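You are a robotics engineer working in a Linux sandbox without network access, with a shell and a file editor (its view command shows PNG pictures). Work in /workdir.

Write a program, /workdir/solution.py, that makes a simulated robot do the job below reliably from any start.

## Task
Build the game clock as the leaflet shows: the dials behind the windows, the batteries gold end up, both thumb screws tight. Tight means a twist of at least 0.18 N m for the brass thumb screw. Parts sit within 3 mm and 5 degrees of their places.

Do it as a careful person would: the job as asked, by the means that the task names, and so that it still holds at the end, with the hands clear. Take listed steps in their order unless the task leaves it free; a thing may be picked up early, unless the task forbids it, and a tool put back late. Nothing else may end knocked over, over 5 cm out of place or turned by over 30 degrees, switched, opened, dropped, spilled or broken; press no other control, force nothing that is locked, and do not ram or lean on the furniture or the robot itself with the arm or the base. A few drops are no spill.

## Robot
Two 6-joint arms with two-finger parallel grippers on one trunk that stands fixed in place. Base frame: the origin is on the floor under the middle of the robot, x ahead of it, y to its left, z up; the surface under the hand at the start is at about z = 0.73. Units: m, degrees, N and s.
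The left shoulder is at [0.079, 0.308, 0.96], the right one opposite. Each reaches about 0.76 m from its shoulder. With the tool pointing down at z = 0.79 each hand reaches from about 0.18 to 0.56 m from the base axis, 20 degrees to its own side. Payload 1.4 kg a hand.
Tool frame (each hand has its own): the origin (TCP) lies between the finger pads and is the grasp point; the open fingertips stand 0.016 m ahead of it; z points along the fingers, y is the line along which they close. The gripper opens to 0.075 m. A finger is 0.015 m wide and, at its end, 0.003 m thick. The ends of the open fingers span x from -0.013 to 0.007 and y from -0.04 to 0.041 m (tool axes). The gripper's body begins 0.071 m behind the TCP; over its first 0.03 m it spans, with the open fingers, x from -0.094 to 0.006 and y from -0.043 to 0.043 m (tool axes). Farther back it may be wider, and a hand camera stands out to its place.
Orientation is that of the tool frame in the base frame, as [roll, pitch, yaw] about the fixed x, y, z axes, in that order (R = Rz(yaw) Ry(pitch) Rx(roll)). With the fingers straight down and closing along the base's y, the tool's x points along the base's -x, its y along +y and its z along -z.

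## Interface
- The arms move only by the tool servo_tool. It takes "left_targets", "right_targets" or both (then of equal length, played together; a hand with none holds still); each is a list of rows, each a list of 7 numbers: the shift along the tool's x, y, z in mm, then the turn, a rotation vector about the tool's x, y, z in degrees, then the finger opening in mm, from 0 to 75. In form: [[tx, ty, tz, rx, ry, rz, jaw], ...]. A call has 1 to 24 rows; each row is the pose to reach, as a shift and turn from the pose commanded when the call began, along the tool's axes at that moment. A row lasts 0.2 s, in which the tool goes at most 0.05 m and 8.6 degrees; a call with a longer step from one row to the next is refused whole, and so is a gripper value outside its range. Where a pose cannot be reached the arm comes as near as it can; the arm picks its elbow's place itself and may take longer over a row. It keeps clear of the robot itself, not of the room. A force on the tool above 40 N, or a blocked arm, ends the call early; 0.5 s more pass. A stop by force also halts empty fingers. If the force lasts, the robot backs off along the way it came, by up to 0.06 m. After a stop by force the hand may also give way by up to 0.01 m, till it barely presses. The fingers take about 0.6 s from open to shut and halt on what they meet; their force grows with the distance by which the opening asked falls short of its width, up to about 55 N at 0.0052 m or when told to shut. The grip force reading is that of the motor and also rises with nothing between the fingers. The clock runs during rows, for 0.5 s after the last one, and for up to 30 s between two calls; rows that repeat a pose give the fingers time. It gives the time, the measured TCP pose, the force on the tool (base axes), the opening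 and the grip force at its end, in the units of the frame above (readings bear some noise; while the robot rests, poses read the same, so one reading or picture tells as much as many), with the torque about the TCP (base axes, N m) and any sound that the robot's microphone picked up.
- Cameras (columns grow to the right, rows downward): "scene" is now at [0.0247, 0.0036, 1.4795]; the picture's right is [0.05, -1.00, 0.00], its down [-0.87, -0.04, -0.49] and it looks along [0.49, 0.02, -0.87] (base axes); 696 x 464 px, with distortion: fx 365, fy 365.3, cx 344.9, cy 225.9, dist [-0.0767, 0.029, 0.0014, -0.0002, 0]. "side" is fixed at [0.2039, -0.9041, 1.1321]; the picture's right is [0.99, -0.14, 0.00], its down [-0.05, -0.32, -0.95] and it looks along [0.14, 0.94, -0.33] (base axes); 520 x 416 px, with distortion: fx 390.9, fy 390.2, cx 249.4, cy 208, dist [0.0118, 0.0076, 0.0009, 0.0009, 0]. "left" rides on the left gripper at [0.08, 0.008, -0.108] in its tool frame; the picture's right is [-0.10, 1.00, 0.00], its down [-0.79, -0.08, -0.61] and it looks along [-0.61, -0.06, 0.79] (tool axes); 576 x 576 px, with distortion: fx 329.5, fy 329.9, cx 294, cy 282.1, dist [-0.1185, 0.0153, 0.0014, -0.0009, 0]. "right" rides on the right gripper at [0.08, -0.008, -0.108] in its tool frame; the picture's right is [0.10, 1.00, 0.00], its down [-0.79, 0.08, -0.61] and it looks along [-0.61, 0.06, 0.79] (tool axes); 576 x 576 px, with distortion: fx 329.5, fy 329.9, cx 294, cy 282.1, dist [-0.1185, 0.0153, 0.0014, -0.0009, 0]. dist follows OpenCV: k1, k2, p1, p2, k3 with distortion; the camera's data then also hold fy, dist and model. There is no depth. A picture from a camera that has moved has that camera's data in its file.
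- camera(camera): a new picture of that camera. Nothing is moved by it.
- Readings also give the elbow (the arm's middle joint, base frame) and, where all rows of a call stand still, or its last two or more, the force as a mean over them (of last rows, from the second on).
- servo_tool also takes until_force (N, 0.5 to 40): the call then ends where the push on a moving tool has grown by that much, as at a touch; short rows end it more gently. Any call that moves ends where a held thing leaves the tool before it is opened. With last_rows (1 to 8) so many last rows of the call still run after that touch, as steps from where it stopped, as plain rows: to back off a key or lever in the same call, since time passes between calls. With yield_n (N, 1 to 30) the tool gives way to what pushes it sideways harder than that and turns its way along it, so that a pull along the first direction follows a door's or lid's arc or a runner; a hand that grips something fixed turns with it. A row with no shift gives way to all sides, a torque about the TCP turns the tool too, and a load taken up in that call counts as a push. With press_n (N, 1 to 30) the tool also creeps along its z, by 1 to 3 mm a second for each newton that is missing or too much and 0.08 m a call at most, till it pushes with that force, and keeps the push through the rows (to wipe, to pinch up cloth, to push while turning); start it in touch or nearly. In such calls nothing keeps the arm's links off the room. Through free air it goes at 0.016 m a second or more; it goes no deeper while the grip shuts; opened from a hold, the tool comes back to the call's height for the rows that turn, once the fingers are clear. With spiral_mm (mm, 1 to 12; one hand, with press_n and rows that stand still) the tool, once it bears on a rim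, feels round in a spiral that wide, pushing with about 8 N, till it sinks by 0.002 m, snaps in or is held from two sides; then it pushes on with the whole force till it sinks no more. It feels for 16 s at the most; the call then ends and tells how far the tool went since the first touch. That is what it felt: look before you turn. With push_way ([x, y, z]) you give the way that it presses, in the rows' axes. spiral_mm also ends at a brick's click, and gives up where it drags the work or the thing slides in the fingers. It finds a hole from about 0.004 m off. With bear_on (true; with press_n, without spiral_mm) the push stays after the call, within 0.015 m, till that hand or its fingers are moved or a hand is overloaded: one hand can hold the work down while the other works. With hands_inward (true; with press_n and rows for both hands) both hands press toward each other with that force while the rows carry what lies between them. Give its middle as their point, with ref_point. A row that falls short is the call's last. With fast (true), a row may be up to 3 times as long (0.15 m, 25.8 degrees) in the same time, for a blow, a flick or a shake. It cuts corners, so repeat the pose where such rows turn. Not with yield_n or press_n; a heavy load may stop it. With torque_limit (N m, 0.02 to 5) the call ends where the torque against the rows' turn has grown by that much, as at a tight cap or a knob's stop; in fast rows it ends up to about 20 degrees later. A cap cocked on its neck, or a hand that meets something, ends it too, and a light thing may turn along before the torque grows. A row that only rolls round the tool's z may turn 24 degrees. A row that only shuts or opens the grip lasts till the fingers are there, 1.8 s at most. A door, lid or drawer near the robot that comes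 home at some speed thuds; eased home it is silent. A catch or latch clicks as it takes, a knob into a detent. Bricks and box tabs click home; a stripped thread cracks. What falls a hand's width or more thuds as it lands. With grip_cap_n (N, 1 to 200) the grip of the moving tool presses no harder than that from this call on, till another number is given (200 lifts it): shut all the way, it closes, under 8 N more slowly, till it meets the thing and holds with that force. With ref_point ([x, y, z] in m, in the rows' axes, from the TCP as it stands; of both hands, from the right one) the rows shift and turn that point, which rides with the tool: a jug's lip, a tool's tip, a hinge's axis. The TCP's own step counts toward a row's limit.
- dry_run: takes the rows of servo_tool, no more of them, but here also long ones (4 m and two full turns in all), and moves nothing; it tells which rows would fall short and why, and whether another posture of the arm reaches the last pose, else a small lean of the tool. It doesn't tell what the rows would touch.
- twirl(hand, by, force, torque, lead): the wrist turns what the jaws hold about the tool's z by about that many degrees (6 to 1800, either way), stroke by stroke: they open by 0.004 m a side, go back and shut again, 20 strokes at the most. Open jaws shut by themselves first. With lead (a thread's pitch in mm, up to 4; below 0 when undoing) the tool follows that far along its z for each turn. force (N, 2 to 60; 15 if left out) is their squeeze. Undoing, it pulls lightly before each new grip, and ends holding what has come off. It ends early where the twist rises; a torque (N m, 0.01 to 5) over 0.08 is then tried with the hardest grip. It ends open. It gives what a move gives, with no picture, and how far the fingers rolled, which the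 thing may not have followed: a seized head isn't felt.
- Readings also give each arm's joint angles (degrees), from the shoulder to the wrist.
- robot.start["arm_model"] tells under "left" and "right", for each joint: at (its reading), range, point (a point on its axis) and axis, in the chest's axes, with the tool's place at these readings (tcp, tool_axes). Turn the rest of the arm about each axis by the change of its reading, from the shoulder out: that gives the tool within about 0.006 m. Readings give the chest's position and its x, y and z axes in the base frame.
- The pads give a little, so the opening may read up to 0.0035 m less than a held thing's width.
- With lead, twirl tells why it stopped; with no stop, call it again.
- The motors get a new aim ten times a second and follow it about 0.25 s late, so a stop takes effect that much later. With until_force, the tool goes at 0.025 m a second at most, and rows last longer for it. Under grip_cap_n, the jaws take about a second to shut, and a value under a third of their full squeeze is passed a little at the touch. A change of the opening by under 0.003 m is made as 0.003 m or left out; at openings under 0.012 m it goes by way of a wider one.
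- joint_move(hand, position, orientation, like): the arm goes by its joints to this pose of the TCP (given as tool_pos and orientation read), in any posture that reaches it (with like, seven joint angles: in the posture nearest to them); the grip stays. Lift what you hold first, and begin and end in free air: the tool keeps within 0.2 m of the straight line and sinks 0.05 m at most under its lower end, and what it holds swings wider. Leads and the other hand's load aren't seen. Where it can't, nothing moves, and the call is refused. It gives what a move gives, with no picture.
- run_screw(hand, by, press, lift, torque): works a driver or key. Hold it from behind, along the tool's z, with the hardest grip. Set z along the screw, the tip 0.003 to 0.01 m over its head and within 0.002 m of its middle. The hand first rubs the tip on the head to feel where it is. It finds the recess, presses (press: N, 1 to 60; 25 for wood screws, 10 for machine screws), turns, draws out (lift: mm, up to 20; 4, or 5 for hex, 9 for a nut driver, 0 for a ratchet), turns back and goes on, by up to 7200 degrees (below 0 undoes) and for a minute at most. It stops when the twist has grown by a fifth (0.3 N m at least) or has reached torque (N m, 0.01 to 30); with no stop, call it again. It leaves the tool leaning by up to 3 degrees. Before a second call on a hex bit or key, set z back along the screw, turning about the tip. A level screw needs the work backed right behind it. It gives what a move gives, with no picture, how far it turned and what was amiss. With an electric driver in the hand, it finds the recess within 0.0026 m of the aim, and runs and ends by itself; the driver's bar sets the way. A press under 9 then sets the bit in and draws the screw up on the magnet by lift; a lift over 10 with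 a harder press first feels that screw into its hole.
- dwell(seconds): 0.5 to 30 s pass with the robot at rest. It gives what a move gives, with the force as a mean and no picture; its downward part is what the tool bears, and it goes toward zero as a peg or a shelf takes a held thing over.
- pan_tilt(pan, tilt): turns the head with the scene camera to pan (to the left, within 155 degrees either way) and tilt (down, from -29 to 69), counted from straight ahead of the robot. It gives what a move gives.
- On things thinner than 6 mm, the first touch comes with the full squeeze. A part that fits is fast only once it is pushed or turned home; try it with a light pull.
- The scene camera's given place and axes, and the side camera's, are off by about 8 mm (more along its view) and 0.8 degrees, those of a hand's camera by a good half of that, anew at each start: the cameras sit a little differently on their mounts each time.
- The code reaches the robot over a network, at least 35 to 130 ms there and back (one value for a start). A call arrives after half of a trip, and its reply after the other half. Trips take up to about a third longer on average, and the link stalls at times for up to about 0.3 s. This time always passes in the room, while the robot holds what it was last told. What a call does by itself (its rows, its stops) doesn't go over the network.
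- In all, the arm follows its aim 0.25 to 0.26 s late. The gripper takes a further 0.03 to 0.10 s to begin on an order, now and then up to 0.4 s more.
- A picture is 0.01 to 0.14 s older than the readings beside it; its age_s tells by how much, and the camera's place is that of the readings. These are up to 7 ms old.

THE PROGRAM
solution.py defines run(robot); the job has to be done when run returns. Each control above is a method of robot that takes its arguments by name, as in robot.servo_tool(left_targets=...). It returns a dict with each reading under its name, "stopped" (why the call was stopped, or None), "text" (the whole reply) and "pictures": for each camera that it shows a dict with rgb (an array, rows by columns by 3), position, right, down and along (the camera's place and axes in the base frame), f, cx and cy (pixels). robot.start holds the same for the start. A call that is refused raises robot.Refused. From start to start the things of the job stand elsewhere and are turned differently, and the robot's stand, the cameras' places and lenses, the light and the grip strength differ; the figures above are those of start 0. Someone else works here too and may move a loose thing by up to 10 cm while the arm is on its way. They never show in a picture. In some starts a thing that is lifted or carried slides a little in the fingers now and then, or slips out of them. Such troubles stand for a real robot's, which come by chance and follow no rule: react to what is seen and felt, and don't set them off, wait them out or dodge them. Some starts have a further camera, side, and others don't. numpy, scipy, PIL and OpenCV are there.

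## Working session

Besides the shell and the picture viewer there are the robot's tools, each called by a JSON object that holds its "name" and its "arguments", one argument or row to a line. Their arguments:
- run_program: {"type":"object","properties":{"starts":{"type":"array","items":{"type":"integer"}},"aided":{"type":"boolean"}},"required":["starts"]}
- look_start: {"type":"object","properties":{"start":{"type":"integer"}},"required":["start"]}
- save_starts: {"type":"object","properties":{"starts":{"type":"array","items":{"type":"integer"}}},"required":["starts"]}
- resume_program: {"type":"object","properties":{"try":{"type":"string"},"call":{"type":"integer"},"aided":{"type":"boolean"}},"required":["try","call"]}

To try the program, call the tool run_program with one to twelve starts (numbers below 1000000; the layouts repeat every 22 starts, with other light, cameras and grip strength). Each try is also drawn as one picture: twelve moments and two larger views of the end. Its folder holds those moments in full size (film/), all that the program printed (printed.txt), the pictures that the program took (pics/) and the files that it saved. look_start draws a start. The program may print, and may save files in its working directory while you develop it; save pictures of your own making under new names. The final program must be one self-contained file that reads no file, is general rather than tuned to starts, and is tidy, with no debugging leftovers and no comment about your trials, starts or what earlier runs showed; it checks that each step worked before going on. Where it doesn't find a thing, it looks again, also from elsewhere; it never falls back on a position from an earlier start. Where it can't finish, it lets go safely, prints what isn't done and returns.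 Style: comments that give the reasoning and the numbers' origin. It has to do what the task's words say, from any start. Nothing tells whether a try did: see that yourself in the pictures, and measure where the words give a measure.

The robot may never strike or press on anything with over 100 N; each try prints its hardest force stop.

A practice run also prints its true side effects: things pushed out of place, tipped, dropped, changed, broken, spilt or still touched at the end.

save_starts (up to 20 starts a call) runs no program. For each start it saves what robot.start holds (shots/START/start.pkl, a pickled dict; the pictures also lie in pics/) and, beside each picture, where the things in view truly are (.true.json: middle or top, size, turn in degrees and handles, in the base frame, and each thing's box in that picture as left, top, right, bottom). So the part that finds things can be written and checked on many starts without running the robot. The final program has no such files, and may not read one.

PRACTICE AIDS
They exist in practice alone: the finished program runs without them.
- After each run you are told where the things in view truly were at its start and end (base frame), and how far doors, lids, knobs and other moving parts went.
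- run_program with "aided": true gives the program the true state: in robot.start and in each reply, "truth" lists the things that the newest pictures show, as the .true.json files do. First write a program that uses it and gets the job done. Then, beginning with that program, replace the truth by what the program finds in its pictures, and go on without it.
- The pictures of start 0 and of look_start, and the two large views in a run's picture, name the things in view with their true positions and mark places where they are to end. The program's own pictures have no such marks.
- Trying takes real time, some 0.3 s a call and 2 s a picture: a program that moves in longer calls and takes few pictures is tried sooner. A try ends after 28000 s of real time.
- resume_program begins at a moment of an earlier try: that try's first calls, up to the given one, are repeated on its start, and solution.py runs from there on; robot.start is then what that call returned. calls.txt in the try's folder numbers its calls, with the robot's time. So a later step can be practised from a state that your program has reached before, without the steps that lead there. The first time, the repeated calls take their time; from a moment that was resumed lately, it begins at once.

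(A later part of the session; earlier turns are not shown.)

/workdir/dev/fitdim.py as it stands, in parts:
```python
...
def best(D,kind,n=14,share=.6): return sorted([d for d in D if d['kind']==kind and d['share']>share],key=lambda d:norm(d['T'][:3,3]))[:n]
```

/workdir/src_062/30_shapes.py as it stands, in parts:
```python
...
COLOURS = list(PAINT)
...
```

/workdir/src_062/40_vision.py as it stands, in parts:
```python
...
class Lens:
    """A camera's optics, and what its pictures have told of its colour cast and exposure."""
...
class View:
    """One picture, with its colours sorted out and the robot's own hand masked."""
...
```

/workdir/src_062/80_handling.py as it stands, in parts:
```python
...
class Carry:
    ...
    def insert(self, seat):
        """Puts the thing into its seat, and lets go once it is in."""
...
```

```bash
cd /workdir; cat > dev/inside.py <<'E'
import glob,cv2,sys,numpy as np
sys.path.insert(0,'/workdir')
import json, solution as S
ims=[]
for s in (254,255,256,257,258,259,260,261,262,263,265,275):
    fs=sorted(glob.glob(f'/workdir/runs/062_start{s}/pics/*.png'),key=lambda f:int(f.split('/')[-1].split('_')[0]));best=None;lens={}
    for f in fs:
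        side=f.split('_')[-1][:-4]
        if side not in('left','right'): continue
        rgb=cv2.imread(f)[...,::-1].copy()
        lens.setdefault(side,S.Lens(dict(f=330,fy=330,cx=290,cy=290,dist=[0]*5,rgb=rgb)))
        v=S.View(dict(rgb=rgb),lens[side])
        m=cv2.morphologyEx((v.labels==S.COLOURS.index('orange')).astype(np.uint8),cv2.MORPH_OPEN,np.ones((5,5)))
        n,l,st,c=cv2.connectedComponentsWithStats(m)
        for i in range(1,n):
            if st[i,4]>1500:
                (cx,cy),(a,b),_=cv2.minAreaRect(np.argwhere(l==i)[:,::-1].astype(np.float32))
                if 4<max(a,b)/max(min(a,b),1)<16 and cy<300 and 130<cx<450: best=f
    im=cv2.imread(best);im=np.clip(255*(im/255.)**0.7,0,255).astype(np.uint8)[:400]
    cv2.putText(im,f'{s} {best.split("/")[-1][:-4]}',(5,25),0,.8,(0,255,255),2);ims.append(im)
cv2.imwrite('/workdir/v/b.png',np.vstack([np.hstack(ims[i:i+3]) for i in range(0,12,3)]));print('done')
E
timeout 500 python dev/inside.py
```

```text
done
```

View /workdir/v/b.png

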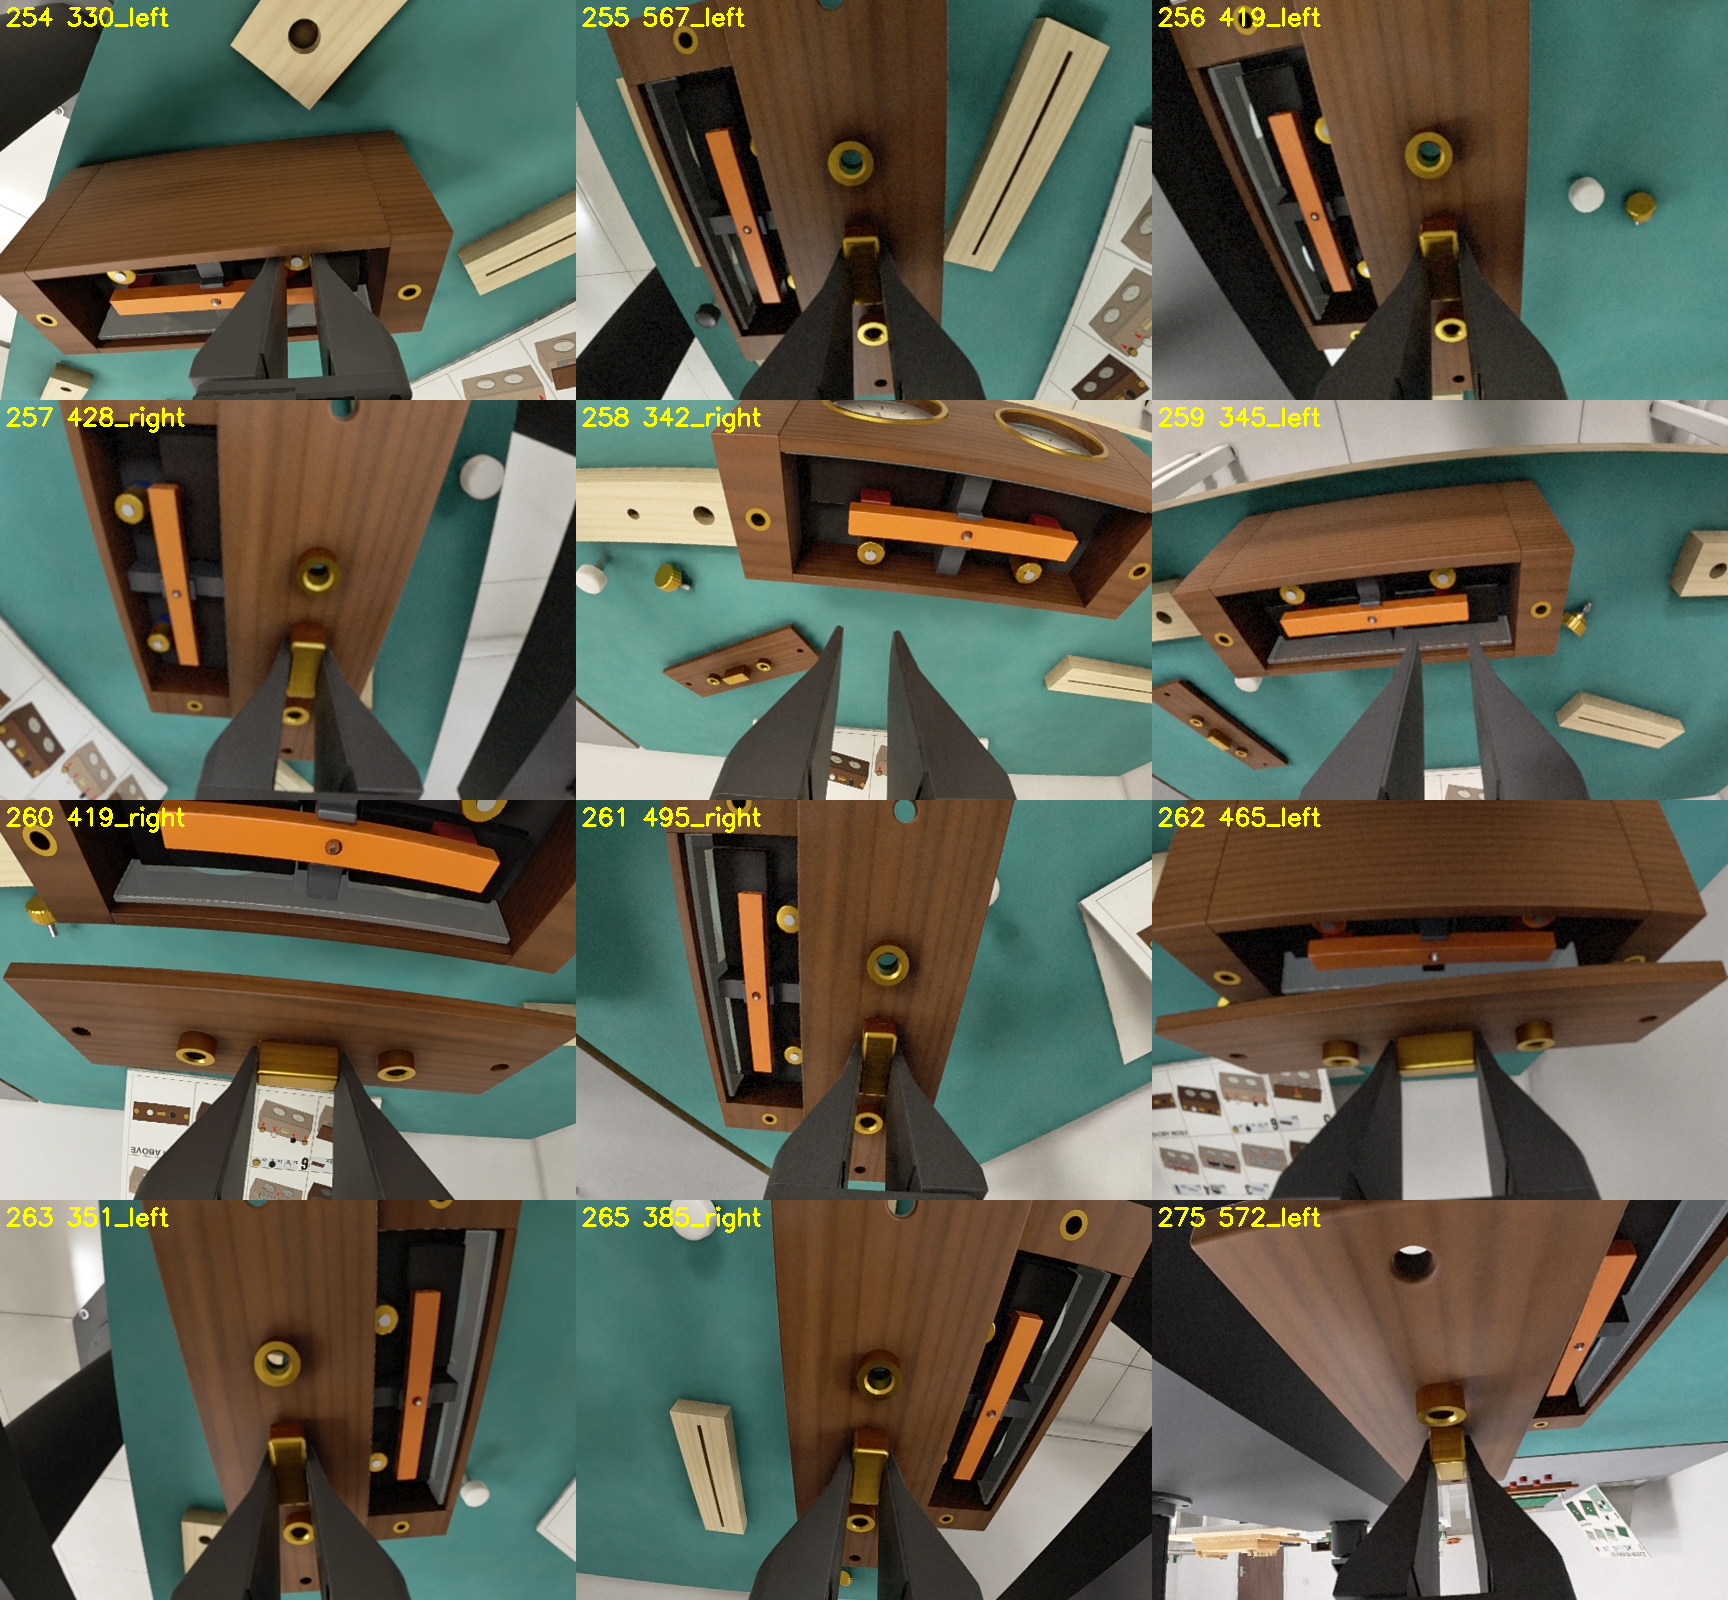

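```bash
cd /workdir; python - <<'E'
import glob,cv2,numpy as np
rows=[]
for s,n in ((260,419),(262,465),(265,385),(275,572)):
    fs=sorted(glob.glob(f'runs/062_start{s}/pics/*.png'),key=lambda f:int(f.split('/')[-1].split('_')[0]))
    i=[int(f.split('/')[-1].split('_')[0]) for f in fs].index(n);row=[]
    for f in fs[i-9:i-3]:
        im=cv2.imread(f);im=cv2.resize(np.clip(255*(im/255.)**0.7,0,255).astype(np.uint8)[:400],None,fx=.55,fy=.55,interpolation=cv2.INTER_AREA)
        cv2.putText(im,f'{s} {f.split("/")[-1][:3]}',(3,16),0,.55,(0,255,255),2);row.append(im)
    rows.append(np.hstack(row))
cv2.imwrite('v/c.png',np.vstack(rows))
E
cmp solution.py final_062.py && echo "solution.py is the tested file"
```

```text
solution.py is the tested file
```

View /workdir/v/c.png

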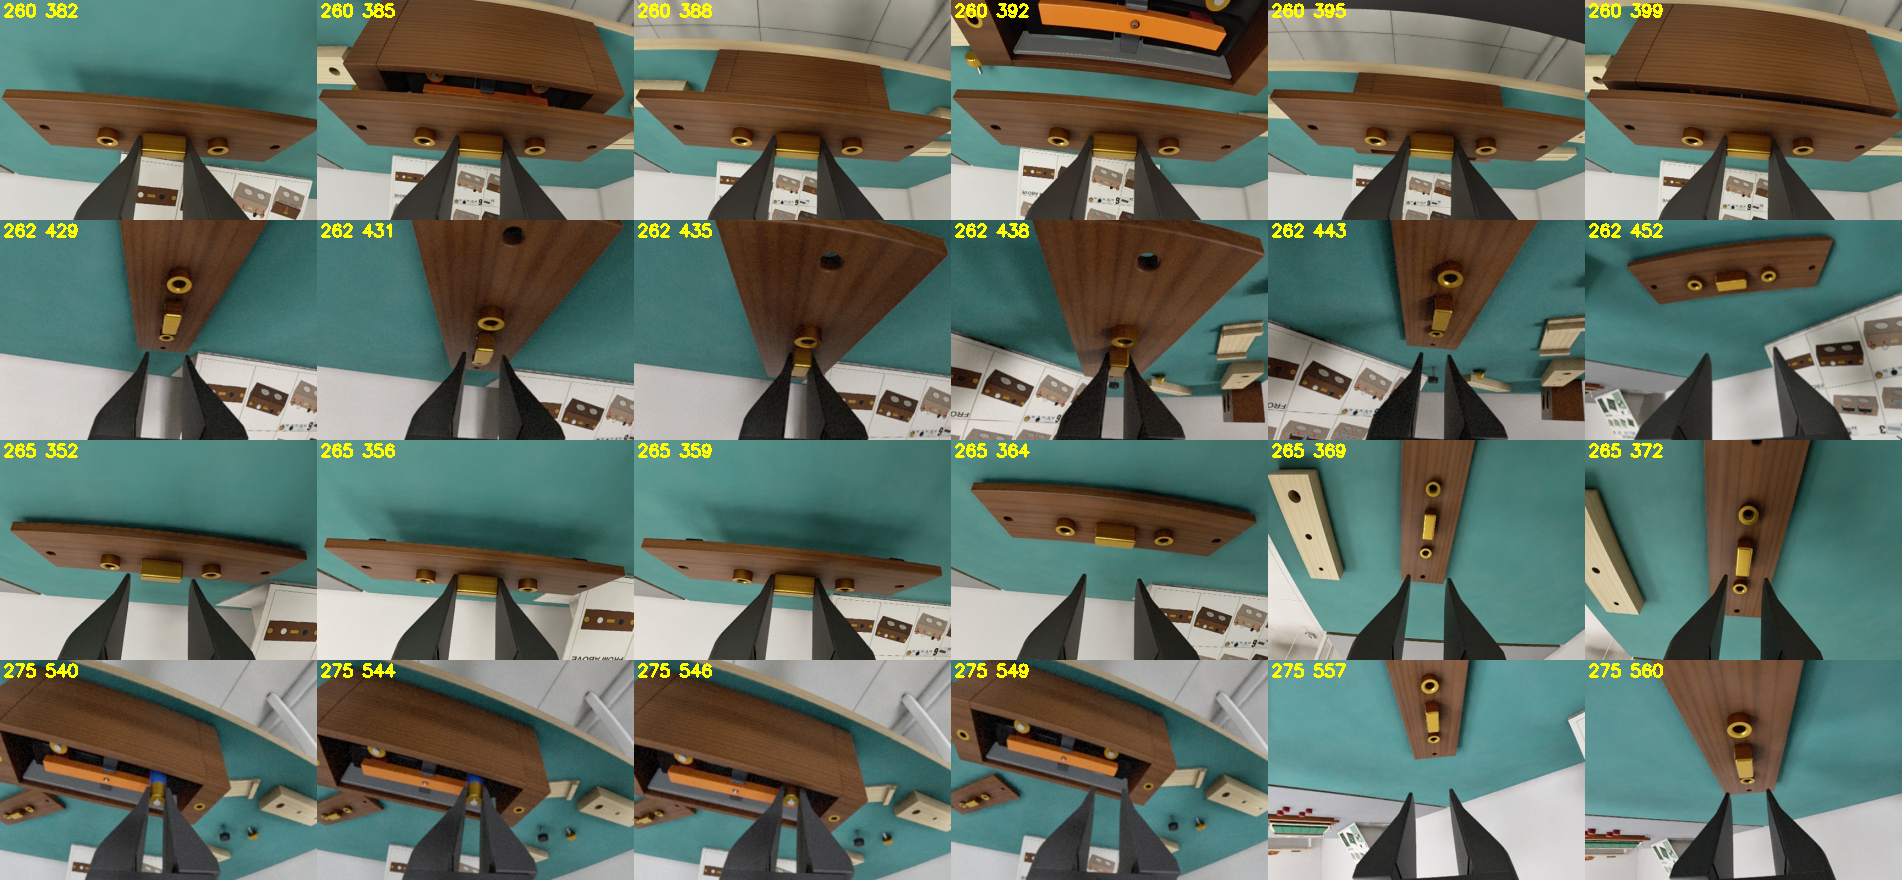

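```bash
cd /workdir; python - <<'E'
import glob,cv2,numpy as np
rows=[]
for s,n in ((262,429),(265,352)):
    fs=sorted(glob.glob(f'runs/062_start{s}/pics/*.png'),key=lambda f:int(f.split('/')[-1].split('_')[0]))
    i=[int(f.split('/')[-1].split('_')[0]) for f in fs].index(n);row=[]
    for f in fs[i-5:i-1]:
        im=cv2.imread(f);im=cv2.resize(np.clip(255*(im/255.)**0.7,0,255).astype(np.uint8)[:400],None,fx=.75,fy=.75,interpolation=cv2.INTER_AREA)
        cv2.putText(im,f'{s} {f.split("/")[-1][:3]}',(3,16),0,.55,(0,255,255),2);row.append(im)
    rows.append(np.hstack(row))
cv2.imwrite('v/d.png',np.vstack(rows))
E
grep -c dropped runs/062_start*/printed.txt; grep -h dropped runs/062_start*/printed.txt | sort | uniq -c
```

```text
runs/062_start254/printed.txt:0
runs/062_start255/printed.txt:2
runs/062_start256/printed.txt:3
runs/062_start257/printed.txt:0
runs/062_start258/printed.txt:1
runs/062_start259/printed.txt:0
runs/062_start260/printed.txt:0
runs/062_start261/printed.txt:0
runs/062_start262/printed.txt:1
runs/062_start263/printed.txt:1
runs/062_start265/printed.txt:0
runs/062_start275/printed.txt:2
      1 The case was dropped.
      5 The movement was dropped.
      4 The screw was dropped.
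```

View /workdir/v/d.png

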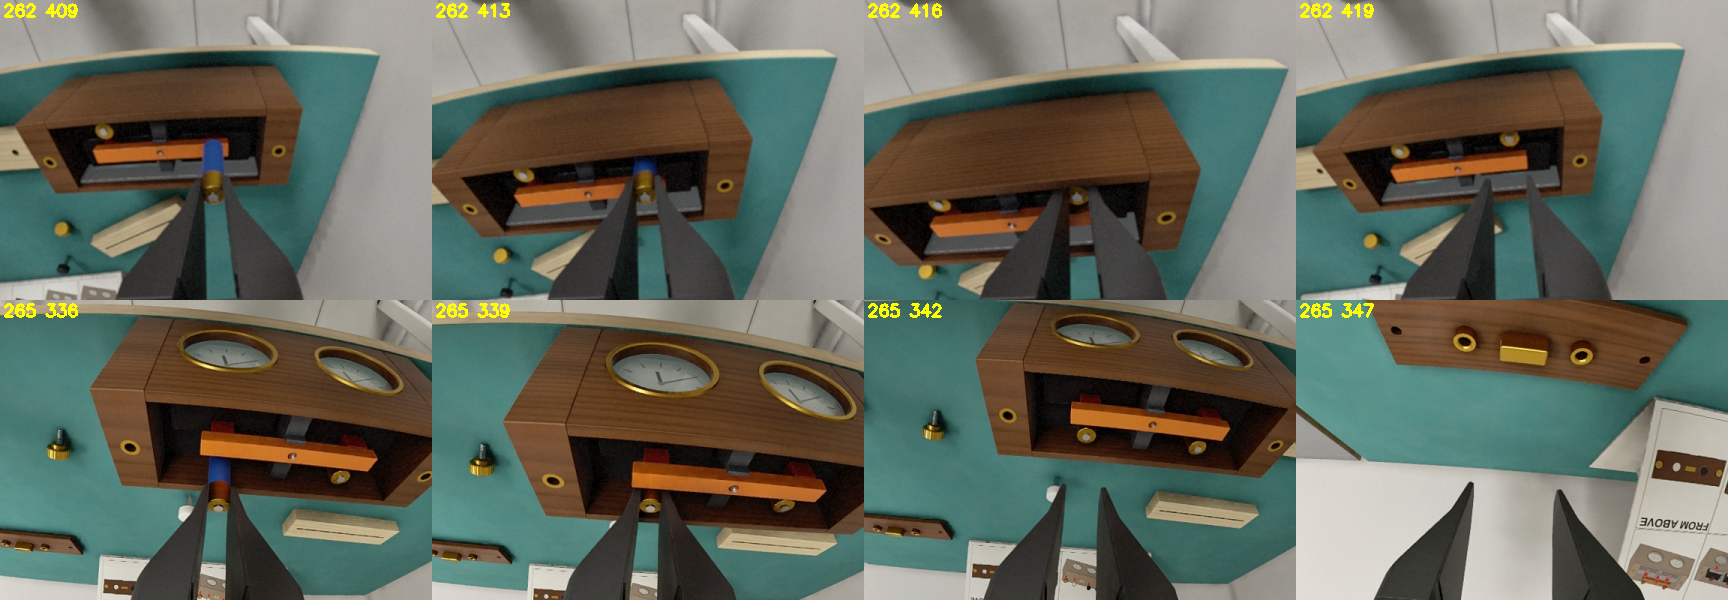

